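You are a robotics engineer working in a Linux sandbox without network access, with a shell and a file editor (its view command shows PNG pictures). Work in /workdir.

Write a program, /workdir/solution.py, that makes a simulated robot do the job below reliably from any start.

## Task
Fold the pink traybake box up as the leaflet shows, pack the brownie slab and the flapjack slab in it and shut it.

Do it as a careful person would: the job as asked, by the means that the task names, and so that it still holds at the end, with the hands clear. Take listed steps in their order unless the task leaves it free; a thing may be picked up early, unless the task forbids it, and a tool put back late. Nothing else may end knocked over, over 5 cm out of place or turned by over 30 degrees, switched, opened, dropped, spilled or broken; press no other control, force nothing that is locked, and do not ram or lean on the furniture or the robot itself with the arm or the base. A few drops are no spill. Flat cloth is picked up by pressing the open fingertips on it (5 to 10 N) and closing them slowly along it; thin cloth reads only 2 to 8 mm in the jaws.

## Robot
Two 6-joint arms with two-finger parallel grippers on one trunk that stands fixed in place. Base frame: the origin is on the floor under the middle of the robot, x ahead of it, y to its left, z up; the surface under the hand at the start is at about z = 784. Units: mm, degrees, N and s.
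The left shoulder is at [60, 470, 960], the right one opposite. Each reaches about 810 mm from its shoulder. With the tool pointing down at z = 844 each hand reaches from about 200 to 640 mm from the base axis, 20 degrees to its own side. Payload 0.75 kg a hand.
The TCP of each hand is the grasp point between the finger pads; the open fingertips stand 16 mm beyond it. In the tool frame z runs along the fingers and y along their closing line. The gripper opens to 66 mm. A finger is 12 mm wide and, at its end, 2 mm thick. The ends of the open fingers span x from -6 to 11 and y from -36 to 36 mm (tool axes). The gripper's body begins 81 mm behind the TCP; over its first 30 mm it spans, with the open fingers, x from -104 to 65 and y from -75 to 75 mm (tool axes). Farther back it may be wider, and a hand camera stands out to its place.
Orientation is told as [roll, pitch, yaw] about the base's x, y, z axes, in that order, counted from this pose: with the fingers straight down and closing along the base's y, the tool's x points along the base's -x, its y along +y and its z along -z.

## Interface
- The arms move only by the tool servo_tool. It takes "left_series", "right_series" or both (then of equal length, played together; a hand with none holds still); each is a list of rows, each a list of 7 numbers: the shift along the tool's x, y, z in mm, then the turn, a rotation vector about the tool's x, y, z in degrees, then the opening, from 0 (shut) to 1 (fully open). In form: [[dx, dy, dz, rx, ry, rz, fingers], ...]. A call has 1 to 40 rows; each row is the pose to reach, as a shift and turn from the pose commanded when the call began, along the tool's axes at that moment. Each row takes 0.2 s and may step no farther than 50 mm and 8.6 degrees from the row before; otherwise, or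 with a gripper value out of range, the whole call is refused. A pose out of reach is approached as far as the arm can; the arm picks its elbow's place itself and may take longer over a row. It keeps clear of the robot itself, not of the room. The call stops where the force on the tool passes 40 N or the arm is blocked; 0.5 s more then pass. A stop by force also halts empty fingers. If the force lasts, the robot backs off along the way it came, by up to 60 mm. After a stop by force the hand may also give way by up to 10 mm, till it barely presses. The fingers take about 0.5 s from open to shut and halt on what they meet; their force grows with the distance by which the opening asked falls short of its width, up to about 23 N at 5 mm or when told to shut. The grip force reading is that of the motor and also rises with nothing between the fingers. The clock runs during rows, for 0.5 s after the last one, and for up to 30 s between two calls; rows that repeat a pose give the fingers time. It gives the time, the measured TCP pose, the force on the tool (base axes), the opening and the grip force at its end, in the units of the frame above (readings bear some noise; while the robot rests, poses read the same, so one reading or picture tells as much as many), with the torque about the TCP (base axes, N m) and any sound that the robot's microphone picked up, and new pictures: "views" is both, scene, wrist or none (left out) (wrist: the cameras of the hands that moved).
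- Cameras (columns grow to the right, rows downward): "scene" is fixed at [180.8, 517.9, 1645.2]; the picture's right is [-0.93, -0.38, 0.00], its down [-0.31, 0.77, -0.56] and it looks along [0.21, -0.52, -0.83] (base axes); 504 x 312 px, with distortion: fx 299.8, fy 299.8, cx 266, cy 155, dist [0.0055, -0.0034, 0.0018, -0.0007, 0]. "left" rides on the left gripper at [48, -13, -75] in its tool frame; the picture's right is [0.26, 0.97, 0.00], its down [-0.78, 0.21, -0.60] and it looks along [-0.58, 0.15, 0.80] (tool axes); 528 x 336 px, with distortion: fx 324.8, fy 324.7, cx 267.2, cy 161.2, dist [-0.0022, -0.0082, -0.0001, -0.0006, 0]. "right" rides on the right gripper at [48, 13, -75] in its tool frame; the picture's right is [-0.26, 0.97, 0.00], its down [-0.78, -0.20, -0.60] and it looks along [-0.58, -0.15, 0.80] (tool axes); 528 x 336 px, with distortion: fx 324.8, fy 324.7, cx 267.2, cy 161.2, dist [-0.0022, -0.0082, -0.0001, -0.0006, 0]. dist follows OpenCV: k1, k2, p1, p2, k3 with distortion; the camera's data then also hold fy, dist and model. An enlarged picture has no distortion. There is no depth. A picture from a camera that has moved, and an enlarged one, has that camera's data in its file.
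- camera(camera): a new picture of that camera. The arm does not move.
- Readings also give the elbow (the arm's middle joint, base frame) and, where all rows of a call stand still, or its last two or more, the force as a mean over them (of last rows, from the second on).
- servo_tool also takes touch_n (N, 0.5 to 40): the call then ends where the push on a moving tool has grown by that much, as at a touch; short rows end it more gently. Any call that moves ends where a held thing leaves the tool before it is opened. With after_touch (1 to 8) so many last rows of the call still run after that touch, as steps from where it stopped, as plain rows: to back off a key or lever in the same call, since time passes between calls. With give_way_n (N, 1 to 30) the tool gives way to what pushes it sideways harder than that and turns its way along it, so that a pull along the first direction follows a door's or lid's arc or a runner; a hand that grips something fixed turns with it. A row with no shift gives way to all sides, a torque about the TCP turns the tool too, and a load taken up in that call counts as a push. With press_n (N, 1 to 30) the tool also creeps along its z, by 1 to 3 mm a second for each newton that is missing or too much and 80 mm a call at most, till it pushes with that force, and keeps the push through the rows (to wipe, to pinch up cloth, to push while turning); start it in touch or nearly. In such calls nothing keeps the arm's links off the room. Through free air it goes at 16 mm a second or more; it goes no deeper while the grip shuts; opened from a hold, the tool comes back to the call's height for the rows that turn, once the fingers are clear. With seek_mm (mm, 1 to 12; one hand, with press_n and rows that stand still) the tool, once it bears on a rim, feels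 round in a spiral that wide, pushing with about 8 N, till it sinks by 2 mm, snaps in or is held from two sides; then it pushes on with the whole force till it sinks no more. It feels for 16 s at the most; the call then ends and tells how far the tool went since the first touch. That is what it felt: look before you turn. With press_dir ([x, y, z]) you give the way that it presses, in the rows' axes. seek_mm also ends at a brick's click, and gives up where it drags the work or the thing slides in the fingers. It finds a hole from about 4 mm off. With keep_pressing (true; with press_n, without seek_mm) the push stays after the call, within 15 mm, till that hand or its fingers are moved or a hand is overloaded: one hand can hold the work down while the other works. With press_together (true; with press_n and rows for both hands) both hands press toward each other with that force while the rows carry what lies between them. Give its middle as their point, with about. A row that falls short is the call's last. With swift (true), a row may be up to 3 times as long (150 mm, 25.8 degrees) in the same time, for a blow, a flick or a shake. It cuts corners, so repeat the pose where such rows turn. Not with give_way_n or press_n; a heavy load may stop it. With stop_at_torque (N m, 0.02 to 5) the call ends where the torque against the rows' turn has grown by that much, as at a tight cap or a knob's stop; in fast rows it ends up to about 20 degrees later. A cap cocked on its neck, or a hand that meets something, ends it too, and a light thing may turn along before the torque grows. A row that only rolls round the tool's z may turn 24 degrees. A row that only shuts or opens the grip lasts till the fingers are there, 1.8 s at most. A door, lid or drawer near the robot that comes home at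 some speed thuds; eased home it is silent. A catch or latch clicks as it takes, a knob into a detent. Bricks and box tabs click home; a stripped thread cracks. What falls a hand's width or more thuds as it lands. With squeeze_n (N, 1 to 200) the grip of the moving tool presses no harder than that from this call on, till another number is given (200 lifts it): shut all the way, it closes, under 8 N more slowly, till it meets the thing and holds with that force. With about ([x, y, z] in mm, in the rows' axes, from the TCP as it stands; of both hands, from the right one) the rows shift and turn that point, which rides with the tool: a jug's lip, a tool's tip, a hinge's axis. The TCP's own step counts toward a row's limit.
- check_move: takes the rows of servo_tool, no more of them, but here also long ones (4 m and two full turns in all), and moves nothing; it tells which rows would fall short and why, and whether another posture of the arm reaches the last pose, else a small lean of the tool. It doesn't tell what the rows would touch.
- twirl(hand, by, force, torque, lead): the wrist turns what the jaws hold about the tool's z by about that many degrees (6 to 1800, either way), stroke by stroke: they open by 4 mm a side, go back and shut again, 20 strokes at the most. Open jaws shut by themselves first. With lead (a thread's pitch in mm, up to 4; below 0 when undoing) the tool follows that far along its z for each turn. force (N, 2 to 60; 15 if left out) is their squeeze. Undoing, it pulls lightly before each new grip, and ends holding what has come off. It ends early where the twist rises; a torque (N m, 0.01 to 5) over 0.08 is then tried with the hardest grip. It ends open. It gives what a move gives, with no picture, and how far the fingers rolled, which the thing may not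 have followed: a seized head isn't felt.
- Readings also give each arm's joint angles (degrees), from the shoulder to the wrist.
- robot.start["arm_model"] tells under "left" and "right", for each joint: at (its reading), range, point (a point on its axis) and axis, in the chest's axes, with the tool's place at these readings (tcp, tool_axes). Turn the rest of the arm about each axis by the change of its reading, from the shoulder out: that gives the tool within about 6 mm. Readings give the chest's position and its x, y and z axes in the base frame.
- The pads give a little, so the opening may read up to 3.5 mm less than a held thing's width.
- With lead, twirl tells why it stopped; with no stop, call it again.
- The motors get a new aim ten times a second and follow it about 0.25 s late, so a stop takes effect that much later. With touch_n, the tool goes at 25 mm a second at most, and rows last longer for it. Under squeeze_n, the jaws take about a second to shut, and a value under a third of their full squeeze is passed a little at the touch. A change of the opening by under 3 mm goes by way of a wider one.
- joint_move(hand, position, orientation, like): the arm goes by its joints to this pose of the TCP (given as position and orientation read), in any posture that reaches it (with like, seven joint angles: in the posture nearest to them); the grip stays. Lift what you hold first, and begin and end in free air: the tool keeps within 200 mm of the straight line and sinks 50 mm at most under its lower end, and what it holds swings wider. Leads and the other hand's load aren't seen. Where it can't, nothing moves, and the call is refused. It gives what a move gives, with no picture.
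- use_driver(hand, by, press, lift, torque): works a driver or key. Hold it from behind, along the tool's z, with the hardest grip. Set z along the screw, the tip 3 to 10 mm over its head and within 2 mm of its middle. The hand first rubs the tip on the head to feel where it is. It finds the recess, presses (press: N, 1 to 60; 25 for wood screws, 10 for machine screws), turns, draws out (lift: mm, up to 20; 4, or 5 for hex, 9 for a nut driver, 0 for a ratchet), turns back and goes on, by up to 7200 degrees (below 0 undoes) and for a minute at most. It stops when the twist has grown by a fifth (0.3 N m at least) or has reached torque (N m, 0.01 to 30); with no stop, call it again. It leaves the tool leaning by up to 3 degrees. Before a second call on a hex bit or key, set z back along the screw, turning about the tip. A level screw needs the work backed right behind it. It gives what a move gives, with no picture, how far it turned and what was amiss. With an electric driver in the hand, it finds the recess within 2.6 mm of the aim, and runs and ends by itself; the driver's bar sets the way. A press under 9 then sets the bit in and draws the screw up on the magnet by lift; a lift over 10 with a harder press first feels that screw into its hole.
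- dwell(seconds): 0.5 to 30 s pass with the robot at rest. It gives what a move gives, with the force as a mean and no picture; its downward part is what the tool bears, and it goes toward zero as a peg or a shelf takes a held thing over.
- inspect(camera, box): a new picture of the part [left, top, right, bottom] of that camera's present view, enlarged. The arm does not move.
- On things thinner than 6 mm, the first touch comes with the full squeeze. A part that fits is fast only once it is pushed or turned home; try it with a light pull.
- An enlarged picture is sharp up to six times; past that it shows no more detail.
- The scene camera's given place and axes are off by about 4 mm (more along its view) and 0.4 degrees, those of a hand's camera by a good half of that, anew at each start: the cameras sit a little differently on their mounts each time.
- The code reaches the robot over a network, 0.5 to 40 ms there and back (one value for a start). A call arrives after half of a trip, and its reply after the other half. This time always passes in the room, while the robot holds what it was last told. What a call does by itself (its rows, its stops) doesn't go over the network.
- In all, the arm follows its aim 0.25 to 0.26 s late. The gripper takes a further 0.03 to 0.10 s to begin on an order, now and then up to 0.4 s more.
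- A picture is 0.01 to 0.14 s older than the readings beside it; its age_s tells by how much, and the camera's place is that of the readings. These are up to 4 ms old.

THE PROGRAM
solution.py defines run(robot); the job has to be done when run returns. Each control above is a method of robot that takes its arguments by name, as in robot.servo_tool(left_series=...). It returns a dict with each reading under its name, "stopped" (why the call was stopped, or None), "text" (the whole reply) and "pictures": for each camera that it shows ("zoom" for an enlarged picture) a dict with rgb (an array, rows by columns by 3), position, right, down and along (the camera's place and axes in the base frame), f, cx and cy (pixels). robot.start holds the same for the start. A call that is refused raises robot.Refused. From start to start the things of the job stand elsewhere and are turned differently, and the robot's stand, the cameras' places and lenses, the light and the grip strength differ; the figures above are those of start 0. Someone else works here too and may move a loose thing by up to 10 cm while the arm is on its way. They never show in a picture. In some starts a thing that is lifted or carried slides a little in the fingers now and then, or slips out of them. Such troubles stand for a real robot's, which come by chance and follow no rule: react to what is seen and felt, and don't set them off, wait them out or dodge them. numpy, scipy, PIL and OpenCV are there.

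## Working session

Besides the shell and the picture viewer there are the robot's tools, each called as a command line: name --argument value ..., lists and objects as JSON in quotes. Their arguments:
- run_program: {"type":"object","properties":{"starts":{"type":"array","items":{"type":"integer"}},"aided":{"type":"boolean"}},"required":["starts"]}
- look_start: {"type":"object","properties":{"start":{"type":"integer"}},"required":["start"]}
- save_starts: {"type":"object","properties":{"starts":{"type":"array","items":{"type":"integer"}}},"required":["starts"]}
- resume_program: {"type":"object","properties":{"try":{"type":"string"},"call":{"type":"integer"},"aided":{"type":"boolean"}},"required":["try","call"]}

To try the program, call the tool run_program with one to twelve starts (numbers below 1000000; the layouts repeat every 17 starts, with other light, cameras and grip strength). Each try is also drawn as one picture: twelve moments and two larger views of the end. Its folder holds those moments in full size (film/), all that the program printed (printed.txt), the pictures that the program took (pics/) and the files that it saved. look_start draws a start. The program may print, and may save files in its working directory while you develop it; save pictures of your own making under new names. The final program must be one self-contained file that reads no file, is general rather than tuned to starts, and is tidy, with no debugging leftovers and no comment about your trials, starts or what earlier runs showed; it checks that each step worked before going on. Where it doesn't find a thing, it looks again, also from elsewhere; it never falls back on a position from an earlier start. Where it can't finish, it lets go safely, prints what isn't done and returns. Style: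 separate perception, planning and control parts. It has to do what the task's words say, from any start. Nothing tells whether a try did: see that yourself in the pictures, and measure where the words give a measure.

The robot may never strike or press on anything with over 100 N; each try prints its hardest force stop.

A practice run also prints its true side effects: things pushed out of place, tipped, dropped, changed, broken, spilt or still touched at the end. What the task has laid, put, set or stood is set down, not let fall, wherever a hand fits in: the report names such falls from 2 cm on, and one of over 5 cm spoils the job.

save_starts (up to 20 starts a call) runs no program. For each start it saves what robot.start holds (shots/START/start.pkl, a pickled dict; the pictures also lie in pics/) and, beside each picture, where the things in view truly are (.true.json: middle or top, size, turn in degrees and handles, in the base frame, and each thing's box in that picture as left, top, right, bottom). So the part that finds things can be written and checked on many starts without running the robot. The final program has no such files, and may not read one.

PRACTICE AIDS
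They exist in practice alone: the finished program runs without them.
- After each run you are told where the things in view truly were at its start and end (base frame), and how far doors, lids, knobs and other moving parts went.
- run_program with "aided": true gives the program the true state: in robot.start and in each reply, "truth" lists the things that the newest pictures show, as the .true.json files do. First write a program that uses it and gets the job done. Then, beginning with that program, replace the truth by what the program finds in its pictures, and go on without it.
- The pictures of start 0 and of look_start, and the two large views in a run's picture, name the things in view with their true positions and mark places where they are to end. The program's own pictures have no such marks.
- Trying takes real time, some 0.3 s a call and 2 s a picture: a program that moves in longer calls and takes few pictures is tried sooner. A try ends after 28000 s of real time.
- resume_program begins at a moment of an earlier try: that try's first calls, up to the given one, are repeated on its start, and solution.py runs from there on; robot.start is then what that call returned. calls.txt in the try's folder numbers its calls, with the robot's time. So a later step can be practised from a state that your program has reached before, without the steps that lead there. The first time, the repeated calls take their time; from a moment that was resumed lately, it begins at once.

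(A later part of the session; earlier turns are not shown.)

```bash
cd /workdir && cat src/c_planning.py
```

```text
# =============================================================================
# Planning
# =============================================================================

class Pose(namedtuple("Pose", "p R gap force", defaults=(OPEN, np.zeros(3)))):
    """Where the fingertips' midpoint is, the tool's axes, the opening, and the force that the hand is to exert."""

    def placed(self, frame):
        return Pose(frame.out(self.p), frame.R @ self.R, self.gap, frame.R @ self.force)

    def shifted(self, x=0.0, y=0.0, z=0.0):
        return self._replace(p=self.p + (x, y, z))

    def at_height(self, z):
        return self.shifted(z=z - self.p[2])

    def opened(self, gap):
        return self._replace(gap=gap)

    def pressing(self, newtons):
        return self._replace(force=-newtons * EZ)

    def toward(self, other, t):
        return Pose(self.p + t * (other.p - self.p), self.R @ turn(t * turn_of(self.R.T @ other.R)),
                    self.gap + t * (other.gap - self.gap), self.force + t * (other.force - self.force))


def facing(camera, lean_x=0.0, lean_y=0.0):
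    """Tool axes with the hand's camera at this bearing and the wrist leaning toward +x and +y by these angles."""
    return turn([-lean_y, lean_x, 0]) @ about_z(camera - 180) @ DOWN


def parked(hand):
    return Pose(vec(340, -430 * MIRROR[hand], TABLE_Z + 220), facing(180))


def within_reach(hand, pose, length=588):
    """A pose in the base frame, leaned toward the shoulder by as much as the arm's length needs."""
    R, axis = pose.R, unit(np.cross(pose.R[:, 2], pose.p - SHOULDER[hand]))
    for lean in range(1, 60):
        if np.linalg.norm(pose.p - (WRIST_TO_TCP + TIP[2]) * R[:, 2] - SHOULDER[hand]) < length:
            break
        R = turn(axis * lean) @ pose.R
    return pose._replace(R=R)


def ease(hand, pose):
    """The least margin, in mm or degrees, that a pose in the base frame leaves to the arm's limits and the stand."""
    tool = Frame(pose.p - pose.R @ TIP, pose.R)
    q = joints_for(hand, tool)
    palm = np.vstack([solid.points for solid in PALM]) @ pose.R.T + pose.p
    return min(595 - np.linalg.norm(tool.out(-WRIST_TO_TCP * EZ) - SHOULDER[hand]), q[4] - 12, 120 - q[4],
               135 - abs(q[3]), 160 - abs(q[5]), palm[:, 2].min() - TABLE_Z - 20,
               np.maximum(palm[:, 0] - STAND_FRONT, palm[:, 2] - STAND_TOP).min() - 10)


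def finger_at(point, R, side, gap=OPEN):
    """The pose with the tip of one finger at a point."""
    return Pose(point - side * gap / 2 * R[:, 1], R, gap)


def resting_on(point, R, gap=0.0):
    """The pose with the fingertips over a point and their lowest corner at its height."""
    corners = np.vstack(hand_corners(gap)[:2]) @ R.T
    return Pose(vec(*point) - corners[:, 2].min() * EZ, R, gap)


def against(name, angles, spot, R, gap, sides, push=0.0):
    """The pose in which the given fingers bear on the outside of a panel, their tips at or behind a spot of it."""
    frame = panel_frames(angles)[name]
    normal = frame.R[:, 2]
    pose = finger_at(frame.out([*spot, 0]), R, np.mean(sides), gap)
    ends = np.vstack([(FINGER.points[:4] + gap / 2 * EY) * (1, side, 1) for side in sides])
    pose = pose.shifted(*(-normal * frame.into(ends @ R.T + pose.p)[:, 2].max()))
    rim = frame.out(lifted(rim_points(PANELS[name].outline, 2.0), 0))
    back = np.arange(0, 40, 0.25)
    local = (rim - pose.p + back[:, None, None] * normal) @ R
    clear = np.min([finger_distance(local, gap, side) for side in sides], (0, 2)) >= 0
    return pose.shifted(*(-normal * back[np.argmax(clear)]))._replace(force=push * normal)


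def spot_on(name, along, out):
    """The point of a flat panel at a place along its crease and a distance out from it."""
    panel = PANELS[name]
    return (panel.hinge + panel.outward * out + np.abs(np.cross(panel.outward, EZ)) * along)[:2]


def above(pose, height):
    """The pose raised or lowered till the hand's lowest corner is at a height."""
    return pose.at_height(height - (np.vstack(hand_corners(pose.gap)) @ pose.R[2]).min())


def clear_height(angles, y_from, y_to):
    """How high a hand has to be to pass over the box, and the slabs, between two places."""
    corners = box_corners(angles)
    near = np.abs(corners[:, 1] - (y_from + y_to) / 2) < abs(y_to - y_from) / 2 + 110
    return corners[near, 2].max(initial=40) + 24


def vantage(y):
    """From here a hand's camera looks across the box."""
    return Pose(vec(-100, y, 150), facing(180, 4))


OVERVIEW = vantage(70).at_height(250)


def viewpoints(model, blank, count, used):
    """Poses, as unlike each other and the used joint angles as may be, from which a hand sees corners of the blank."""
    hand, poses = model.hand, []
    corners = blank.out([(sx * x, y, 0) for sx in (1, -1) for x, y in ((85, -140), (95, 140), (75, 270))])
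    for camera, lean_x, lean_y in product(range(0, 360, 45), (-22, 0, 25), (-5, 20, 45)):
        R = facing(camera, lean_x, -MIRROR[hand] * lean_y)
        for corner, distance in product(corners, (200, 270)):
            pose = Pose(corner - R @ model.mount.out(distance * EZ), R)
            solid = np.vstack(hand_corners(OPEN)) @ R.T + pose.p
            if (solid[:, 2].min() > TABLE_Z + 75 and solid[:, 0].max() < 540 and pose.p[1] < 450 and ease(hand, pose) > 12
                    and MIRROR[hand] * (parked(OTHER[hand]).p[1] - pose.p[1]) > 240):
                poses.append(pose)
    scale = vec(20, 20, 25, 45, 25, 70)
    joints = np.array([model.readings_for(pose) for pose in poses]).reshape(-1, 6) / scale
    taken, chosen = [q / scale for q in used], []
    for _ in range(min(count, len(poses))):
        chosen.append(np.argmax(np.linalg.norm(joints[:, None] - taken, axis=2).min(1)))
        taken.append(joints[chosen[-1]])
    return [poses[i] for i in sorted(chosen, key=lambda i: joints[i, 5])]


# ---- holding and moving the box ---------------------------------------------

HOLD_BASE = resting_on((0, -50, CARD), facing(-90, -4, -42))
HOLD_FRONT_WALL = {side: resting_on((-55 * sx, -130, CARD), facing(180, 0, -40)) for side, sx in SIDES.items()}
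HOLD_TRAY = resting_on((0, 27, CARD), facing(135, 0, 8))
HOLD_BACK_WALL = resting_on((0, 104, CARD), facing(135, 0, 20))
HOLD_LID = resting_on((0, 147, CARD), facing(180, -8, -23))
WALL_GRIP = Pose(vec(-4, -73, 34), facing(180, -20), 0.0)


def glide(start, goal, count):
    """Level frames that lead from one to another."""
    return [Frame(start.p + t * (goal.p - start.p), about_z(start.yaw + t * wrap(goal.yaw - start.yaw)))
            for t in np.linspace(0, 1, count)]


def drag_path(hand, spot, frames):
    """Poses in the base frame that keep the shut fingertips on a spot of the box as it is dragged."""
    R = facing(135, 0, 8) if hand == "left" else facing(200, -15, -30)
    points = [frame.out((*spot, CARD)) for frame in frames]
    return [resting_on(point, within_reach(hand, Pose(point, R), 575).R) for point in points]


def off_place(frame, goal):
    """How far the box is from where the hands work best; up to 1 is good."""
    return np.abs(np.r_[(frame.p - goal.p)[:2] / (10, 14), wrap(frame.yaw - goal.yaw) / 4]).max()


def work_place(y_range, front, slabs):
    """The place nearest to the right arm at which the box, reaching `front` mm that way, keeps clear of the slabs."""
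    x = 397
    corners = np.vstack([slab.out(SLAB_CORNERS) for slab in slabs] + [np.zeros((0, 3))])
    in_the_way = np.abs(corners[:, 0] - x) < 105
    return Frame.on_table(x, np.clip(corners[in_the_way, 1].max(initial=-1e3) + front + 8, *y_range), 0)


# ---- folding ----------------------------------------------------------------

# Where a panel's free edge is taken: along its crease and out from it, and the bearing of the hand's camera.
EDGES = {"near side": (0, 59.2, 90), "far side": (0, 59.2, 90), "inner wall": (-12, 55.6, 180), "lid": (0, 143.1, 180),
         "near wing": (224, 51.3, 90), "far wing": (224, 51.3, 90), "flap": (0, 49.6, 180)}
Stroke = namedtuple("Stroke", "entry path back")


class Pinch:
    """Lifts a flat panel: one fingertip stands just inside the crease, the other grips the free edge, the hand rolls."""

    START_ROLL = -2.5  # sets the outer fingertip a card's thickness lower than the inner one

    def __init__(self, name):
        along, width, camera = EDGES[name]
        self.outward = PANELS[name].outward
        self.upright = facing(camera)
        self.inner_side = -np.sign(self.upright[:, 1] @ self.outward)
        self.foot = vec(*spot_on(name, along, (width - OPEN) / 2), CARD)

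    def pose(self, roll=START_ROLL, gap=OPEN):
        R = turn(np.cross(self.outward, EZ) * roll) @ self.upright
        return finger_at(self.foot + self.outward * (OPEN - gap) / 2, R, self.inner_side, gap)


def blend(*stages, step=10.0):
    """Sets of crease angles that lead through the given ones in small steps."""
    out = [stages[0]]
    for goal in stages[1:]:
        start = out[-1]
        count = int(np.ceil(max(abs(goal[name] - start[name]) for name in goal) / step))
        out += [{**start, **{name: start[name] + (goal[name] - start[name]) * i / count for name in goal}}
                for i in range(1, count + 1)]
    return out


def scoop(name, angles, stages, leans, push, free_at, aside=0.0):
    """One finger slips under a raised free edge, carries the panel through stages of crease angles and comes back."""
    along, width, camera = EDGES[name]
    outward = PANELS[name].outward
    axes = [facing(camera, *lean) for lean in np.linspace(*leans, len(stages))]
    side = np.sign(axes[0][:, 1] @ outward)
    slopes = [slope(name, stage) for stage in stages]
    path = [against(name, stage, spot_on(name, along + aside, width - 11), R, OPEN, [side], force)
            for stage, R, force in zip(stages, axes, np.broadcast_to(push, len(stages)))]
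    first = np.clip(np.searchsorted(slopes, slope(name, angles) + 4), 1, len(path) - 3)
    edge = panel_frames(angles)[name].out([*spot_on(name, along + aside, width), 0])
    low = vec(edge[0], edge[1], max(2.5, edge[2] - 14))
    return Stroke([finger_at(low + outward * reach, axes[first - 1], side) for reach in (11, -4)], path[first:],
                  path[np.searchsorted(slopes, free_at):][::-1])


def side_fold(name, angles, to):
    sx = PANELS[name].outward[0]
    stages = blend({name: 12}, {name: 132}, {name: to})
    push = np.interp([stage[name] for stage in stages], (132, 145), (4, 12))
    return scoop(name, angles, stages, [(20 * sx, 10 + 4 * sx)] * 2, push, 70, aside=54)


def side_nudge(name):
    """One finger sets a side wall upright that the folding of its ears has tipped outward."""
    path = [against(name, {name: angle}, spot_on(name, 0, 46), facing(90, 0, 10), 50.0, [PANELS[name].outward[0]], push)
            for angle, push in ((66, 0), (84, 1), (94, 2))]
    return Stroke(path[:1], path[1:], path[:1])


def ear_nudge(name):
    """The shut fingertips set a back ear square again, so that the back wall can rise behind it."""
    wall, sx = PANELS[name].parent, np.sign(PANELS[name].outline[0, 0])
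    path = [against(name, {wall: 90, name: angle}, spot_on(name, 104 * sx, 44), facing(180, 0, 32), 0.0, [1, -1], push)
            for angle, push in ((50, 0), (80, 0.5), (99, 1))]
    return Stroke(path[:1], path[1:], path[:1])


def ear_fold(name, angles, to):
    """One finger's inner face turns an ear in. It bears low on the ear, so that the side wall doesn't tip instead."""
    wall = PANELS[name].parent
    sx, sy = np.sign(PANELS[name].outline[0])
    start = min(angles[name], 75)
    stages = blend({wall: angles[wall], name: start - 14}, {name: max(start + 8, 10), wall: 85}, {name: to, wall: 89}, step=12)
    camera = 180 - 90 * sx * sy
    side = np.sign(facing(camera)[0, 1] * sx)
    path = []
    for stage in stages:
        R = facing(camera + sx * sy * np.interp(stage[name], (0, 40, 140), (0, 40, 96)), 6 * sx, 9)
        path.append(against(name, stage, spot_on(name, 99 * sx, 46), R, 56.0, [side], 1.5 * (stage[name] > start)))
    return Stroke(path[:1], path[1:], [pose for pose, stage in zip(path, stages) if stage[name] > 60][::-1])


def front_raise(angles):
    stages = blend(*(dict(zip(FRONT, stage)) for stage in ((0, 0, 12), (24, 9, 24), (88, 12, 24))), step=8)
    entry, path, back = scoop("inner wall", angles, stages, ((-3, -26), (-14, -50)), 2.0, 85)
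    return Stroke(entry, path, back + [back[-1].shifted(y=-35, z=-8)])


def front_roll(angles):
    """One finger turns the inner wall over and down; the other comes down outside the front wall and keeps it upright."""
    def spot(wall, fold):
        frame = panel_frames(dict(zip(FRONT, (wall, fold / 2, fold / 2))))["inner wall"]
        return frame.out([*spot_on("inner wall", -8, 42), 0]), frame.R[:, 2]

    folded = angles["wall top"] + angles["inner wall"]
    path = [finger_at(spot(*stage)[0], facing(180, -10, -36), 1, 50.0 if folded < 40 else OPEN)
            for stage in np.linspace((angles["front wall"], folded), (82, max(folded, 34)), 4)]
    for fold, wall, lean in ((52, 87, 36), (70, 88, 34), (90, 88, 28), (110, 88, 18), (130, 89, 8), (148, 90, -1)):
        tip, inward = spot(wall, np.clip(folded, fold, 148))
        R = facing(180, np.interp(fold, (70, 148), (-10, -20)), -lean)
        path.append(finger_at(tip, R, 1, min((tip[1] + 77.9 + 40 * cos(wall)) / cos(lean), OPEN)).pressing(-3 * inward[2]))
    return [path[0].shifted(*(-25 * spot(angles["front wall"], folded)[1]))] + path


def wall_squeeze(lean, gap=0.0):
    return Pose(vec(-8, -71, 25), facing(180, -20, -lean), gap)


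def wing_fold(name, angles, to):
    sx = PANELS[name].outward[0]
    return scoop(name, angles, blend({name: 10}, {name: to}), ((20 * sx, 4), (32 * sx, 17)), 4.0, 75, aside=10)


def flap_fold(name, angles, to):
    return scoop(name, angles, blend({name: 10}, {name: to}), [(0, 26)] * 2, 4.0, 45)


def flap_lift(angles):
    """The jaws hold the standing flap and lift the lid by it."""
    path = []
    for stage in blend(angles, dict(zip(BACK, (30, 16, 50))), step=6):
        spot = panel_frames(stage)["flap"].out([*spot_on("flap", 0, 24), CARD / 2])
        path.append(Pose(spot, facing(180, 0, 90 - slope("flap", stage)), 0.0))
    return path


def back_raise(angles):
    stages = blend(*(dict(zip(BACK, stage)) for stage in ((0, 8), (18, 24), (88, 26))), step=7)
    entry, path, back = scoop("lid", angles, stages, [(-4, 48)] * 2, 1.3, 62)
    return Stroke([entry[0].shifted(y=36), entry[1].shifted(y=-4)], path, back + [back[-1].shifted(y=80, z=10)])


# ---- packing ----------------------------------------------------------------

BERTH = {"brownie": Frame(vec(-27.5, 3, CARD), np.eye(3)), "flapjack": Frame(vec(26.5, 3, CARD), np.eye(3))}
Carry = namedtuple("Carry", "margin frames grip")


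def slab_carry(slab, place, leans=(18, 24, 30), rolls=(0, -4, 4)):
    """The easiest way to carry a slab level: its margin, the frames that it goes through, and the hand's pose in them."""
    ways = []
    for flip in (0, 180):
        frames = glide(slab.times(Frame(np.zeros(3), about_z(flip))), place, 12)
        for camera, lean, roll in product((90, -90), leans, rolls):
            grip = resting_on((0, 2, 5), facing(camera, roll, -lean), SLAB[0])
            margin = min(ease("right", grip.shifted(z=60).placed(frame)) for frame in frames)
            merit = min(margin, 12) - abs(lean) / 30 - abs(roll) / 2 - abs(wrap(place.yaw - frames[0].yaw)) / 180
            ways.append((merit + 2 * (camera * lean > 0), Carry(margin, frames, grip)))
    return max(ways, key=lambda way: way[0])[1]


def slab_way(start, place, box):
    """Frames that lift a slab and take it to above a place: just over the other slab, and over the walls near the box."""
    frames = glide(start, place, 12)
    heights = [80 if np.abs(box.into(frame.p)[:2]).max() < 160 else 28 for frame in frames]
    return [Frame(vec(*frame.p[:2], TABLE_Z + max(heights[i:i + 2])), frame.R) for i, frame in enumerate(frames)]


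def in_berth(name, slab):
    """Whether a slab, given in the box's frame, lies in its half of the tray, clear of where wings and flap come down."""
    corners = slab.out(SLAB_CORNERS) * (np.sign(BERTH[name].p[0]), 1, 1)
    return bool(np.all((corners[:, :2] > (-3, -59)) & (corners[:, :2] < (70, 70))))


# ---- shutting ---------------------------------------------------------------

def lid_hold(lid, back=90.0, brace=0.0):
    """The upper finger bears on the lid; once that is well over, the lower one stands behind the back wall."""
    frame = panel_frames({"back wall": back, "lid": lid})["lid"]
    tip = frame.out([*spot_on("lid", 0, 59), 0])
    lean = min(np.interp(back + lid, (50, 110, 150), (65, 52, 36)), np.degrees(np.arccos(np.clip((79 - tip[1]) / OPEN, 0, 1))))
    return finger_at(tip, facing(180, -4, lean), -1)._replace(
        force=np.interp(back + lid, (55, 110), (0, 3.6)) * frame.R[:, 2] - brace * EY)


def front_brace(push=0.0):
    return Pose(vec(0, -79.5, 50), facing(180, -6, -55), 0.0, push * EY)


def flap_tuck(lid, flap, push):
    """The shut fingertips bear on the flap, pushing toward the lid's crease so that the flap turns and not the lid."""
    angles = {"back wall": 90, "lid": lid, "flap": flap}
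    pose = against("flap", angles, spot_on("flap", 0, 29), front_brace().R, 0.0, [1, -1])
    return pose._replace(force=push * unit(panel_frames(angles)["lid"].out(PANELS["lid"].hinge) - pose.p))
```

```bash
cd /workdir && cat src/d_control.py
```

```text
# =============================================================================
# Control
# =============================================================================

class Trouble(Exception):
    """A try at a step didn't work."""


class Failure(Exception):
    """A step didn't work in any of its tries."""


def tool_frame(reading, hand):
    roll, pitch, yaw = reading[f"{hand}_orientation"]
    return Frame(vec(*reading[f"{hand}_position"]), about_z(yaw) @ about_y(pitch) @ turn(roll * EX) @ DOWN)


def roll_pitch_yaw(R):
    M = R @ DOWN
    return bearing(vec(M[2, 2], np.hypot(M[0, 0], M[1, 0]), M[0, 0]), vec(M[2, 1], -M[2, 0], M[1, 0])).tolist()


class Arm:
    """Turns wanted poses into commands that allow for the soft joints' sag, friction and give."""

    FRICTION = vec(0.11, 0.0, 0.42, 0.19, 0.2, 0.24)  # degrees by which a moving joint trails
    LOADED_FRICTION = vec(0, 0.78, 0, 0, 0, 0)  # and more of that for each degree of sag
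    GIVE = vec(0.75, 0.216, 0.252, 0.73, 1.0, 5.0)  # degrees per N m
    SAG = np.array([[0, 0, 0, 0], [1, 0.45, 0.15, 0], [0, 0.5, 0.05, 0], [0, 0, 0.48, -0.07], [0, 0, 0.35, -0.04],
                    [0, 0, 0, -0.15]])

    def __init__(self, hand, reading):
        self.hand, self.model = hand, ArmModel(hand)
        self.read(reading)
        self.restart(tool_frame(reading, hand), self.width, exact=False)

    def read(self, reading):
        joints = np.delete(reading[f"{self.hand}_joint angles"], 2)
        from_tool = joints_for(self.hand, tool_frame(reading, self.hand))
        self.joints = (joints + from_tool) / 2 if np.abs(joints - from_tool).max() < 0.5 else joints
        self.width = reading[f"{self.hand}_grip_width"]

    def restart(self, commanded, gap, exact):
        """Carries on from where the arm is; `exact` tells whether the commanded frame is known or only guessed."""
        self.exact = exact
        self.commanded, self.aim, self.trim, self.way = commanded, self.joints, np.zeros(6), np.zeros(6)
        self.pose = Pose(*self.tips, min(gap, OPEN))

    @property
    def tips(self):
        return self.model.tips(self.joints)

    def command(self, pose, moving=True):
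        """The tool frame to ask for next, so that the hand gets to a pose."""
        aim = self.model.readings_for(pose)
        links = chain(self.hand, aim)
        torque = np.cross(links.axes, (pose.p - links.points) / 1000) @ pose.force
        sag = np.sum(gravity_levers(links) * self.SAG, 1)
        give = self.GIVE * torque
        aim = aim + give
        self.way = np.clip(self.way + (aim - self.aim) / 0.05, -1, 1) * moving
        self.aim, self.pose = aim, pose
        return chain(self.hand, aim - sag + (self.FRICTION + self.LOADED_FRICTION * np.abs(sag - give)) * self.way + self.trim).tool


class Rig:
    """Moves both arms along paths of true poses in the base frame."""

    MAX_ROWS, MAX_SHIFT, MAX_TURN = 40, 48.0, 8.3

    def __init__(self, robot):
        self.robot, self.reply, self.carrying, self.clicks = robot, robot.start, False, 0
        self.arms = {hand: Arm(hand, robot.start) for hand in HANDS}

    def call(self, control, **arguments):
        try:
            self.reply = getattr(self.robot, control)(**arguments)
        except self.robot.Refused as refusal:
            self._break_off(str(refusal))
        self.clicks += str(self.reply.get("heard", "")).count("click")
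        for arm in self.arms.values():
            arm.read(self.reply)

    def _break_off(self, reason):
        for hand, arm in self.arms.items():
            arm.restart(tool_frame(self.reply, hand), arm.width, exact=False)
        raise Trouble(reason)

    def move(self, left=None, right=None, step=30.0, spin=6.5, **options):
        """Runs the hands through their poses together, by `step` mm and `spin` degrees a row at most."""
        paths = {hand: [self.arms[hand].pose] + path for hand, path in zip(HANDS, (left, right)) if path}
        poses = {hand: [] for hand in paths}
        for i in range(1, max(map(len, paths.values()))):
            legs = {hand: (path[min(i, len(path)) - 1], path[min(i, len(path) - 1)]) for hand, path in paths.items()}
            count = int(np.ceil(max(max(np.linalg.norm(b.p - a.p) / step, np.linalg.norm(turn_of(a.R.T @ b.R)) / spin,
                                        np.linalg.norm(b.force - a.force) / 7, abs(b.gap - a.gap) / 34, 1)
                                    for a, b in legs.values())))
            for hand, (a, b) in legs.items():
                poses[hand] += [a.toward(b, k / count) for k in range(1, count + 1)]
        for hand, path in poses.items():
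            if not all(reachable(self.arms[hand].model, pose) for pose in path):
                raise Trouble(f"the {hand} hand can't reach that far")
        commands = {}
        for hand, path in poses.items():
            arm = self.arms[hand]
            commands[hand] = [Pose(*arm.command(pose), pose.gap) for pose in path + path[-1:]]
            commands[hand].append(Pose(*arm.command(path[-1], moving=False), path[-1].gap))
        self._send(commands, options)

    def _within_limits(self, commands):
        """Splits the steps that are longer than a row may be."""
        out = {hand: [Pose(*self.arms[hand].commanded, path[0].gap)] for hand, path in commands.items()}
        for row in zip(*commands.values()):
            legs = [(path[-1], goal) for path, goal in zip(out.values(), row)]
            count = int(np.ceil(max(max(np.linalg.norm(b.p - a.p) / self.MAX_SHIFT,
                                        np.linalg.norm(turn_of(a.R.T @ b.R)) / self.MAX_TURN, 1) for a, b in legs)))
            for path, (a, b) in zip(out.values(), legs):
                path += [a.toward(b, k / count) for k in range(1, count + 1)]
        return {hand: path[1:] for hand, path in out.items()}

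    def _send(self, commands, options):
        while any(commands.values()):
            commands, series = self._within_limits(commands), {}
            for hand, path in commands.items():
                start = self.arms[hand].commanded
                series[hand] = np.array([[*start.into(pose.p), *turn_of(start.R.T @ pose.R),
                                          np.clip(pose.gap / OPEN, 0, 1)] for pose in path[:self.MAX_ROWS]])
            small_turn = np.all([np.linalg.norm(rows[:, 3:6], axis=1) < 45 for rows in series.values()], 0)
            count = len(small_turn) if small_turn.all() else int(np.argmin(small_turn))
            self.call("servo_tool", **{f"{hand}_series": rows[:count].tolist() for hand, rows in series.items()}, **options)
            stop = self.reply["stopped"] or ("a pose was out of reach" if "out of reach" in self.reply["text"] else "")
            if "left the tool" in stop and not self.carrying:
                commands = self._after_stop(commands, int(re.search(r"\d+", stop).group()))
            elif stop:
                self._break_off(stop)
            else:
                for hand, path in commands.items():
                    self.arms[hand].commanded = Frame(*path[count - 1][:2])
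                    del path[:count]

    def _after_stop(self, commands, row):
        """What both hands still have to do when a panel, leaving a finger, has stopped a call and slackened them."""
        rest = {hand: path[row:] or path[-1:] for hand, path in commands.items()}
        count = max(map(len, rest.values()))
        for hand, arm in self.arms.items():
            rest.setdefault(hand, [Pose(*arm.commanded, arm.pose.gap)] * count)
            arm.commanded, arm.exact = tool_frame(self.reply, hand), False
        return rest

    def swing(self, **goals):
        """Takes hands through free air to far poses, turning each joint evenly."""
        for hand in goals:
            if not self.arms[hand].exact:
                self.jump(hand, self.arms[hand].pose)
            self.arms[hand].trim = np.zeros(6)
        goals = {hand: within_reach(hand, goal) for hand, goal in goals.items()}
        ends = {hand: (self.arms[hand].model.readings_for(self.arms[hand].pose),
                       self.arms[hand].model.readings_for(goal)) for hand, goal in goals.items()}
        count = int(max(np.abs((b - a) / (4, 4, 6, 7, 7, 7)).max() for a, b in ends.values())) + 1
        paths = {}
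        for hand, (a, b) in ends.items():
            start, goal = self.arms[hand].pose, goals[hand]
            paths[hand] = [within_reach(hand, Pose(start.p + t * (goal.p - start.p), self.arms[hand].model.tips(a + t * (b - a)).R, goal.gap))
                           for t in np.arange(1, count + 1) / count]
        self.move(**paths, step=42, spin=8)

    def jump(self, hand, pose):
        """A joint move through free air, after which the commanded pose is known exactly."""
        arm = self.arms[hand]
        tool = arm.command(pose.opened(arm.pose.gap), moving=False)
        self.call("joint_move", hand=hand, position=tool.p.tolist(), orientation=roll_pitch_yaw(tool.R),
                  like=np.insert(joints_for(hand, tool), 2, 0).tolist())
        arm.restart(tool, arm.pose.gap, exact=True)

    def settle(self, *hands):
        """Takes out what the hands, in free air, still miss their poses by."""
        for hand in hands:
            arm = self.arms[hand]
            miss = arm.aim - arm.joints
            arm.trim, arm.aim = arm.trim + miss, arm.joints
        self.move(**{hand: [self.arms[hand].pose] for hand in hands})

    def wait(self, seconds):
        self.call("dwell", seconds=seconds)


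class Eyes:
    """Takes pictures, each with its camera's true frame as far as that is known."""

    def __init__(self, rig):
        self.rig = rig
        self.cameras = {name: Camera(data, given_frame(data)) for name, data in rig.robot.start["pictures"].items()}
        self.given_scene_frame = self.cameras["scene"].frame

    def scene(self, points):
        """The scene camera's picture, enlarged as far as it still shows the given points."""
        camera = self.cameras["scene"]
        pixels = np.clip(camera.project(points), 0, camera.size)
        size = camera.size * np.clip(((np.ptp(pixels, axis=0) + 16) / camera.size).max(), 0.17, 0.98)
        corner = np.clip((pixels.min(0) + pixels.max(0) - size) / 2, 0, camera.size - size)
        reply = self.rig.robot.inspect(camera="scene", box=[int(value) for value in (*corner, *(corner + size))])
        return Picture(reply["pictures"]["zoom"], camera.frame, (1.5, 0.05))

    def hand(self, hand, doubt=(1.2, 0.25)):
        arm = self.rig.arms[hand]
        return Picture(self.rig.robot.camera(camera=hand)["pictures"][hand], arm.model.camera(arm.joints), doubt)

    def all_showing(self, box):
        corners = box.frame.out(box_corners(box.angles))
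        pictures = [self.scene(corners)]
        for hand, arm in self.rig.arms.items():
            camera = self.cameras[hand]
            camera.frame = arm.model.camera(arm.joints)
            pixels = camera.project(visible_rims(box, camera).points)
            free = camera.size * (1, 1 if arm.width > 20 else 0.4)
            if np.all((pixels > 0) & (pixels < free), 1).sum() > 25:
                pictures.append(self.hand(hand))
        return pictures
```

```bash
cd /workdir && sed -n 1,290p src/e_job.py
```

```text
class Worker:
    """Looks at the box, and moves the hands about it in its frame."""

    HOLD = 18.0  # force with which a hand holds the box down

    def __init__(self, robot):
        self.rig = Rig(robot)
        self.eyes = Eyes(self.rig)
        self.frame, self.angles = Frame.on_table(0, 0, 0), dict.fromkeys(CREASES, 0.0)
        self.found = False

    def ensure(self, goal, done, act, enough=None, tries=3):
        """Acts till a goal is reached. After the last try, `enough` tells whether the job can go on all the same."""
        for attempt in range(tries):
            if done():
                return
            try:
                act(attempt)
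            except Trouble as trouble:
                print(f"Trouble while trying to {goal}: {trouble}")
                self.back_off()
                if self.found:
                    self.hover("left", OVERVIEW)
                    self.look(*[name for name in CREASES if name in goal or abs(self.angles[name]) > 5])
        if not (enough or done)():
            raise Failure(f"couldn't {goal}")

    # ---- looking ----

    def look(self, *changed):
        """Finds where the box is now, and how far the creases that have been worked on are folded."""
        box = Box(self.frame, self.angles)
        result = follow(box, self.eyes.all_showing(box), changed)
        if not result:
            self.back_off()
            self.hover("left", OVERVIEW)
            result = follow(box, self.eyes.all_showing(box), CREASES)
        if not result:
            raise Failure("lost sight of the box")
        self.frame, self.angles = result.box

    def look_around(self, find):
        """What `find` makes of the scene camera's picture or, failing that, of pictures taken from elsewhere."""
        table = table_grid(100.0)[1:-1, 1:-1].reshape(-1, 3)
        found = find(self.eyes.scene(table))
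        for x, y in ((300, -170), (440, -170), (440, -30), (300, -30), (300, -300), (300, 110)):
            if found:
                break
            self.make_way("right", self.frame.into((x, y, 0))[1])
            self.hover("right", Pose(vec(x, y, TABLE_Z + 230), facing(180, 14)).placed(self.frame.inverse()))
            found = find(self.eyes.hand("right")) or find(self.eyes.scene(table))
        return found

    # ---- moving ----

    def pose(self, hand):
        return self.rig.arms[hand].pose.placed(self.frame.inverse())

    def move(self, hand, *path, **options):
        self.rig.move(**{hand: [pose.placed(self.frame) for pose in path]}, **options)

    def move_both(self, left, right, **options):
        self.rig.move(*[[pose.placed(self.frame) for pose in path] for path in (left, right)], **options)

    def let_go(self, hand):
        width, pose = self.rig.arms[hand].width, self.pose(hand)
        if width > pose.gap + 3:
            self.move(hand, *[pose.pressing(0).opened(max(width + 6, 28))] * 2, squeeze_n=200)

    def rise(self, hand, y_to=None):
        """Takes a hand straight up, high enough to pass over the box."""
        self.let_go(hand)
        pose = self.pose(hand).pressing(0)
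        clear = above(pose, clear_height(self.angles, pose.p[1], pose.p[1] if y_to is None else y_to))
        if clear.p[2] > pose.p[2] + 3:
            clear = within_reach(hand, clear.placed(self.frame)).placed(self.frame.inverse())
            self.move(hand, pose, pose.toward(clear, 0.1), clear)

    def hover(self, hand, pose):
        """Takes a hand over the box to a pose, or to right above it if it is low."""
        self.rise(hand, pose.p[1])
        clear = above(pose, clear_height(self.angles, self.pose(hand).p[1], pose.p[1]))
        self.rig.swing(**{hand: pose.at_height(max(pose.p[2], clear.p[2])).placed(self.frame)})

    def approach(self, hand, pose):
        """Hovers over a pose, and makes sure that the box is still where it was."""
        self.hover(hand, pose)
        before = self.frame
        self.look()
        if off_place(self.frame, before) > 1.5:
            raise Trouble("the box has been moved")

    def make_way(self, hand, y):
        """Takes the other hand aside if it is near where this one is to go."""
        if (self.pose(OTHER[hand]).p[1] - y) * MIRROR[hand] < 150:
            self.hover(OTHER[hand], vantage(y + 170 * MIRROR[hand]))

    def park(self, *hands):
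        for hand in hands:
            if np.linalg.norm(self.rig.arms[hand].pose.p - parked(hand).p) > 30:
                self.hover(hand, parked(hand).placed(self.frame.inverse()))

    def back_off(self):
        """Lets go, draws both hands back along their fingers and parks them."""
        self.rig.carrying = False
        for hand, step in product(HANDS, (self.let_go, self.draw_back, self.park)):
            try:
                step(hand)
            except Trouble as trouble:
                print(f"Trouble while taking the {hand} hand away: {trouble}")

    def draw_back(self, hand):
        pose = self.rig.arms[hand].pose.pressing(0)
        if pose.p[2] < TABLE_Z + 200:
            self.rig.move(**{hand: [within_reach(hand, pose.shifted(*(-50 * pose.R[:, 2])))]}, squeeze_n=200)

    def holds(self, hand, pose):
        now = self.pose(hand)
        return now.force[2] < -3 and np.linalg.norm(now.p - pose.p) < 15

    def hold(self, hand, pose, force=HOLD):
        """Holds the box down with shut fingertips."""
        if not self.holds(hand, pose):
            self.make_way(hand, pose.p[1])
            self.approach(hand, pose.opened(OPEN))
            shut = self.pose(hand).opened(0)
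            self.move(hand, shut, shut, shut, pose.shifted(z=14), pose.shifted(z=5), pose, pose.pressing(force))

    def grip_wall(self):
        """The right hand holds the box by its locked front wall."""
        if not self.holds("right", WALL_GRIP):
            self.make_way("right", WALL_GRIP.p[1] + 40)
            self.approach("right", WALL_GRIP.opened(30))
            self.move("right", WALL_GRIP.opened(30).at_height(70), WALL_GRIP.opened(30))
            self.move("right", WALL_GRIP, WALL_GRIP, WALL_GRIP.pressing(5))
            if not 5 < self.rig.arms["right"].width < 14:
                raise Trouble("the front wall isn't in the jaws")

    def stroke(self, hand, stroke, seconds):
        """Folds a panel, holds it so for the crease to set, and lets it come back."""
        self.hover(hand, stroke.entry[0])
        if len(stroke.entry) > 1:
            self.move(hand, stroke.entry[0].shifted(z=22), stroke.entry[0].shifted(z=10))
            self.rig.settle(hand)
            self.move(hand, *stroke.entry, *stroke.path[:2], step=4)
            self.move(hand, *stroke.path[2:], step=15)
        else:
            self.move(hand, *stroke.entry, *stroke.path, step=15)
        self.rig.wait(seconds)
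        self.move(hand, *stroke.back)


class Job(Worker):
    """The steps of the job, each with its check."""

    DRAG = 12.0  # force with which fingertips bear on the box to drag it
    GENTLE = 3.5  # squeeze that holds a slab without denting it

    def __init__(self, robot):
        super().__init__(robot)
        self.views, self.blanks, self.slabs = [], [], {}
        self.place, self.locked = None, False

    # ---- finding the blank, and calibrating on it ----

    def survey(self):
        for hand in HANDS:
            self.rig.jump(hand, parked(hand))
        self.ensure("calibrate the arms", lambda: self.agreeing_views() >= 5, self.study_blank)
        picture = self.eyes.scene(table_grid(100.0)[1:-1, 1:6].reshape(-1, 3))
        self.slabs = {name: slab for name in SLABS if (slab := find_slab(picture, name))}

    def square_up(self):
        self.bring_to(work_place((185, 215), 201, self.slabs.values()))
        self.ensure("calibrate the arms", lambda: self.agreeing_views() >= 11, self.study_blank)

    def agreeing_views(self):
        return min(sum(view.hand == hand for view in self.views) for hand in HANDS)

    def find_blank(self):
        blank = self.look_around(lambda picture: find_blank([picture]))
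        if not blank:
            raise Failure("couldn't find the flat box")
        self.frame, self.found = blank.frame, True
        return Box(self.frame, dict.fromkeys(CREASES, 0.0))

    def study_blank(self, _):
        """Both hands view the blank from several sides. That calibrates the arms, and then the scene camera."""
        self.park(*HANDS)
        blank, views = self.find_blank(), list(self.views)
        for hand, arm in self.rig.arms.items():
            self.park(OTHER[hand])
            for pose in viewpoints(arm.model, blank.frame, 8, [arm.joints] + [view.joints for view in views if view.hand == hand]):
                self.rig.swing(**{hand: pose})
                views.append(View(hand, arm.joints, self.eyes.hand(hand, (10, 3)), len(self.blanks)))
        self.park(*HANDS)
        if off_place(self.find_blank().frame, blank.frame) > 0.4:
            raise Trouble("the box has been moved")
        models = {hand: arm.model for hand, arm in self.rig.arms.items()}
        models, self.blanks, self.views = calibrate(views, self.blanks + [blank], models)
        for hand, arm in self.rig.arms.items():
            arm.model = models[hand]
            arm.restart(arm.commanded, arm.pose.gap, arm.exact)
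        self.frame = self.blanks[-1].frame
        picture = self.eyes.scene(self.frame.out(box_corners({})))
        picture.frame, picture.doubt = self.eyes.given_scene_frame, (6, 0.4)
        if locate_camera(picture, self.blanks[-1], 36) is not None:
            self.eyes.cameras["scene"].frame = picture.frame

    # ---- moving the box to where both hands reach it ----

    def bring_to(self, place, slack=1.0):
        self.place = place
        self.ensure("bring the box within reach", lambda: off_place(self.frame, place) < slack, self.drag,
                    enough=lambda: off_place(self.frame, place) < 3, tries=3)

    def keep_in_place(self):
        self.bring_to(self.place, 2.2)

    def drag(self, _):
        if self.locked and ease("right", WALL_GRIP.placed(self.frame)) > 3:
            self.grip_wall()
            paths = {"right": [self.pose("right").placed(frame) for frame in glide(self.frame, self.place, 6)]}
        else:
            spots = {"left": (0, 170), "right": (0, -120)}
            if self.angles["front wall"] > 15 or drag_path("right", spots["right"], [self.frame])[0].R[2, 2] > -cos(56):
                spots = {"left": (0, 170 if self.locked else 20)}
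                self.park("right")
            for hand, spot in spots.items():
                self.hold(hand, drag_path(hand, spot, [self.frame])[0].placed(self.frame.inverse()), self.DRAG)
            frames = glide(self.frame, self.place, 6)
            paths = {hand: [pose.pressing(self.DRAG) for pose in drag_path(hand, self.pose(hand).p[:2], frames)] for hand in spots}
        for hand, path in paths.items():
            pull = TABLE_FRICTION * -path[0].force[2] * units(path[-1].p - path[0].p)
            paths[hand] = [pose._replace(force=pose.force + pull) for pose in path] + path[-1:]
        self.rig.move(**paths, step=12, spin=3)
        self.frame = self.place
        self.look()

    # ---- folding ----

    def pinch(self, name, attempt):
        """Starts the crease of a flat panel, so that its edge stays off the table."""
        plan, roll = Pinch(name), 31
        down = plan.pose()
        self.keep_in_place()
        self.park("right")
        self.approach("left", down)
        self.move("left", down.shifted(z=18), down.shifted(z=10))
        self.rig.settle("left")
        self.move("left", down.shifted(z=3), down, down.pressing(20), step=5)
        self.move("left", *[down.pressing(20).opened(0)] * 2, squeeze_n=12 + 3 * attempt)
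        gap = self.rig.arms["left"].width
        self.move("left", *[plan.pose(angle, gap).pressing(18).opened(0) for angle in np.linspace(0, roll, 10)])
        self.rig.wait(3)
        loose = Pose(*self.rig.arms["left"].tips, min(self.rig.arms["left"].width + 6, OPEN)).placed(self.frame.inverse())
        self.move("left", loose.pressing(8), loose.pressing(4), loose.shifted(z=4), loose.shifted(z=16),
                  down.shifted(z=70), squeeze_n=200)
        self.angles[name] = rest_angle(roll)
        self.look(name)

    def start_crease(self, name):
        self.ensure(f"lift the {name} off the table", lambda: slope(name, self.angles) > 4.5,
                    lambda attempt: self.pinch(name, attempt), enough=lambda: True)

    def fold(self, name, plan, hold, to, seconds, good):
        """Folds a panel so far beyond its place that it springs back to there."""
        def act(attempt):
            if name in EDGES:
                self.start_crease(name)
            self.keep_in_place()
            self.hold("right", hold)
            self.stroke("left", plan(name, self.angles, to + 4 * attempt), seconds + 4 * attempt)
            self.angles[name] = rest_angle(to - 6)
            self.check_crease(name)

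        self.ensure(f"fold the {name}", lambda: self.angles[name] > good, act, enough=lambda: self.angles[name] > good - 12)

    def check_crease(self, name):
        if name in EDGES:
            self.rise("left")
            self.look(name)
        else:
            self.hover("left", vantage(0.7 * PANELS[name].hinge[1] + 20))
            self.look(PANELS[name].parent, name)

    def start_creases(self):
        for name in ("near side", "far side", "inner wall"):
```

```bash
cd /workdir && sed -n 290,560p src/e_job.py
```

```text
        for name in ("near side", "far side", "inner wall"):
            self.start_crease(name)

    def fold_sides(self):
        for side in SIDES:
            self.fold(f"{side} side", side_fold, HOLD_BASE, 151, 12, good=86)

    def fold_ears(self):
        for side in ("far", "near"):
            self.fold(f"{side} back ear", ear_fold, HOLD_BASE, 162, 9, good=83)
        for side in SIDES:
            self.fold(f"{side} front ear", ear_fold, HOLD_FRONT_WALL[side], 160, 8, good=76)

    def right_sides(self):
        names = ("far side", "near side")

        def act(_):
            self.keep_in_place()
            self.hold("right", HOLD_FRONT_WALL["far"])
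            for name in names:
                self.stroke("left", side_nudge(name), 0.5)
                self.angles[name] = 89.0
            self.hover("left", vantage(0))
            self.look(*names)

        self.angles.update({name: min(self.angles[name], 85) for name in names})
        self.ensure("set the sides upright", lambda: min(map(self.angles.get, names)) > 86, act,
                    enough=lambda: min(map(self.angles.get, names)) > 78, tries=2)

    def raise_front(self):
        def act(_):
            self.start_crease("inner wall")
            self.keep_in_place()
            self.hold("left", HOLD_TRAY)
            self.stroke("right", front_raise(self.angles), 8)
            self.angles.update(zip(FRONT, (50, 1, 12)))
            self.look(*FRONT)

        self.ensure("raise the front wall", lambda: self.angles["front wall"] > 35, act)

    def lock_front(self):
        self.bring_to(work_place((70, 100), 90, self.slabs.values()))
        self.ensure("lock the inner wall's tabs", lambda: self.locked, self.roll_front, tries=4)

    def roll_front(self, attempt):
        self.keep_in_place()
        self.hold("left", HOLD_BACK_WALL)
        start, *path = front_roll(self.angles)
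        self.hover("right", start.shifted(y=-25))
        self.move("right", start.shifted(y=-20), start)
        self.rig.settle("right")
        self.move("right", *path, step=10)
        self.angles.update(dict.fromkeys(FRONT, 90.0))
        self.rig.clicks = 0
        self.move("right", wall_squeeze(2, 22).shifted(y=4), wall_squeeze(6, 12))
        for _ in range(3):
            # Rocking takes the tabs over the base to their slots; sliding down then draws them in.
            self.move("right", wall_squeeze(14), wall_squeeze(14), wall_squeeze(-2), squeeze_n=200)
            self.move("right", wall_squeeze(0), squeeze_n=12)
            self.move("right", wall_squeeze(0).pressing(19))
            if self.rig.clicks >= 2:
                break
            self.move("right", *[wall_squeeze(0, 16)] * 2)
        self.move("right", *[self.pose("right").pressing(0).opened(30)] * 2, squeeze_n=200)
        self.rise("right")
        self.look(*FRONT)
        self.locked = self.angles["front wall"] > 80 and slope("inner wall", self.angles) > 235

    # ---- packing ----

    def pack(self):
        for name in SLABS:
            self.ensure(f"pack the {name}", lambda: self.packed(name), lambda _: self.pack_slab(name), tries=6)

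    def packed(self, name):
        return name in self.slabs and in_berth(name, self.frame.inverse().times(self.slabs[name]))

    def sight_slab(self, name, expected):
        """Where the right hand's camera shows a lying slab; it should be near where it is expected."""
        picture = self.eyes.hand("right")
        slab = fit_slab(picture, name, expected, 0.5) or find_slab(picture, name)
        if not slab:
            raise Trouble(f"the {name} isn't where it was")
        in_tray = np.abs(self.frame.into(slab.p)[:2]).max() < 70
        return Frame(vec(*slab.p[:2], TABLE_Z + CARD * in_tray), about_z(expected.yaw + wrap(slab.yaw - expected.yaw, 180)))

    def pack_slab(self, name):
        self.slabs.pop(name, None)
        self.keep_in_place()
        self.make_way("right", 50)
        slab = self.look_around(lambda picture: find_slab(picture, name))
        if not slab:
            raise Trouble(f"the {name} isn't to be seen")
        for _ in range(3):
            carry = slab_carry(slab, self.frame.times(BERTH[name]))
            to_box = carry.margin > 4
            if not to_box:
                carry = slab_carry(slab, Frame(slab.p - 70 * EX, slab.R), (-48, -36, -24, 24, 36, 48), (0, -5, 5, -10, 10))
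            self.hover("right", carry.grip.opened(OPEN).placed(carry.frames[0]).placed(self.frame.inverse()))
            slab = self.sight_slab(name, carry.frames[0])
            if off_place(slab, carry.frames[0]) < 1.5:
                grip = self.pick_up(name, slab, carry.grip)
                self.set_down(name, grip, None if to_box else carry.frames[-1])
                return

    def pick_up(self, name, slab, grip):
        """Takes a slab in the right hand; gives the hand's pose in the slab's frame."""
        wide = grip.opened(OPEN if slab.p[2] == TABLE_Z else SLAB[0] + 8)
        self.rig.move(right=[wide.shifted(z=z).placed(slab) for z in (40, 26)])
        self.rig.settle("right")
        seen = self.sight_slab(name, slab)
        if off_place(seen, slab) > 1.5:
            raise Trouble(f"the {name} has been moved")
        self.rig.move(right=[wide.shifted(z=z).placed(seen) for z in (22, 0)], step=12)
        grip = grip.opened(SLAB[0] - 6)
        self.rig.move(right=[grip.placed(seen)] * 3, squeeze_n=self.GENTLE)
        if abs(self.rig.arms["right"].width - SLAB[0]) > 4:
            raise Trouble(f"the {name} isn't in the jaws")
        self.rig.carrying = True
        return grip

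    def set_down(self, name, grip, place):
        """Carries the held slab, no higher than need be, to a place on the table or, with none given, to its berth."""
        start = Frame(*self.rig.arms["right"].pose[:2]).times(Frame(*grip[:2]).inverse())
        self.look()
        place = place or self.frame.times(BERTH[name])
        frames = slab_way(start, place, self.frame)
        self.rig.move(right=[grip.placed(frame) for frame in frames])
        self.rig.settle("right")
        held = self.rig.arms["right"].tips.times(Frame(*grip[:2]).inverse())
        seen = fit_slab(self.eyes.hand("right"), name, held, 0.3)
        if seen:
            grip = grip.shifted(y=-held.into(seen.p)[1])
        elif self.rig.arms["right"].width < SLAB[0] - 4:
            raise Trouble(f"the {name} has slipped out")
        self.rig.move(right=[grip.shifted(z=z).placed(place) for z in (frames[-1].p[2] - place.p[2], 24)], step=15)
        self.rig.settle("right")
        self.rig.move(right=[grip.pressing(1).placed(place)], step=8)
        self.rig.carrying = False
        self.rig.move(right=[grip.opened(SLAB[0] + 5).placed(place)] * 2, squeeze_n=200)
        self.rise("right")
        self.slabs[name] = self.sight_slab(name, place)
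        self.look()

    # ---- shutting ----

    def fold_lid_panels(self):
        self.bring_to(Frame.on_table(405, -35, 0))
        for name in ("near wing", "far wing", "flap"):
            self.start_crease(name)
        for side in SIDES:
            self.fold(f"{side} wing", wing_fold, HOLD_LID, 160, 10, good=87)
        self.fold("flap", flap_fold, HOLD_LID, 110, 8, good=52)

    def raise_back(self):
        ears = [f"{side} back ear" for side in SIDES]

        def act(attempt):
            self.keep_in_place()
            self.grip_wall()
            if self.angles["back wall"] < 15:
                self.hover("left", vantage(110))
                self.look(*ears)
                for name in ears:
                    if self.angles[name] < 83 or attempt:
                        self.stroke("left", ear_nudge(name), 0.5)
            if slope("lid", self.angles) < 4:
                self.lift_lid()
            self.stroke("left", back_raise(self.angles), 10)
            self.angles.update(zip(BACK, (42, 9)))
            self.look(*BACK)

        self.ensure("raise the back wall and lid", lambda: self.angles["back wall"] > 33, act)

    def lift_lid(self):
        """Lifts the lid by its flap, so that its edge stays off the table."""
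        path = flap_lift(self.angles)
        start = path[0].opened(40)
        self.hover("left", start.shifted(*(-40 * start.R[:, 2])))
        self.move("left", start.shifted(*(-40 * start.R[:, 2])), start, step=15)
        self.move("left", path[0], path[0])
        self.move("left", *path, step=15)
        self.rig.wait(3)
        self.move("left", *[path[-1].opened(OPEN)] * 3)
        self.angles["lid"] = 8.0
        self.look(*BACK)

    def is_shut(self):
        return slope("lid", self.angles) > 173 and self.angles["back wall"] > 80 and self.angles["flap"] > 60

    def shut(self):
        def act(_):
            self.keep_in_place()
            self.lower_lid()
            self.tuck_flap()
            self.press_lid()

        self.ensure("shut the lid", self.is_shut, act)

    def lower_lid(self):
        brace = front_brace()
        self.rise("right")
        self.rig.swing(right=brace.shifted(y=-25, z=35).placed(self.frame))
        self.move("right", brace.shifted(y=-8))
        start = {"back wall": self.angles["back wall"] - 4, "lid": self.angles["lid"]}
        stages = blend(start, {"back wall": 90, "lid": max(20, start["lid"])}, {"lid": 60}, step=8)
        path = [lid_hold(stage["lid"], stage["back wall"]) for stage in stages]
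        self.hover("left", path[0].shifted(y=150, z=100))
        self.move("left", path[0].shifted(y=130, z=100), path[0].shifted(y=60, z=25), path[0])
        self.rig.settle(*HANDS)
        self.move_both(path, [front_brace(max(0, -pose.force[1] - 1)) for pose in path], step=8)
        self.move("right", brace.shifted(y=-12))
        self.angles.update(stages[-1])
        self.look("lid", "flap")

    def tuck_flap(self):
        lid, flap = slope("lid", self.angles) - 90, self.angles["flap"]
        start = flap_tuck(lid, flap - 22, 0)
        self.move("right", front_brace().shifted(y=-35), start.shifted(y=-40), start)
        self.rig.settle("right")
        steps = np.linspace(0, 1, 7)
        self.move_both([lid_hold(60, brace=3.5 * t) for t in steps],
                       [flap_tuck(lid + t * (62 - lid), flap + t * (110 - flap), 4.5 * t) for t in steps], step=5)
        self.move_both([lid_hold(a, brace=3.5) for a in (65, 70, 75)], [flap_tuck(a, 110, 4.5) for a in (65, 70, 75)], step=5)
        self.move_both([lid_hold(76)] * 2, [flap_tuck(75, 100, 0), flap_tuck(75, 100, 0).shifted(y=-25, z=12)], step=8)

    def press_lid(self):
        self.move("left", *[lid_hold(a) for a in (80, 85, 90)], lid_hold(90).pressing(11), step=5)
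        self.rig.wait(12)
        self.move("left", lid_hold(90).pressing(0), lid_hold(90).pressing(0).shifted(y=6, z=15), step=4)
        self.angles.update(dict.fromkeys(BACK, 90.0))
        self.hover("left", vantage(120))
        self.hover("right", vantage(-110))
        self.rig.wait(5)
        self.look(*BACK)


def run(robot):
    job = Job(robot)
    stages = [
        ("the box isn't folded up", (job.survey, job.square_up, job.start_creases, job.fold_sides, job.fold_ears,
                                     job.right_sides, job.raise_front, job.lock_front)),
        ("the slabs aren't both packed", (job.pack,)),
        ("the lid isn't shut", (job.fold_lid_panels, job.raise_back, job.shut)),
    ]
    try:
        while stages:
            for step in stages[0][1]:
                step()
            del stages[0]
        print("The box is folded, packed and shut.")
    except (Failure, Trouble) as failure:
        print(f"Not done ({failure}): {', '.join(undone for undone, _ in stages)}.")
    finally:
        job.back_off()
```

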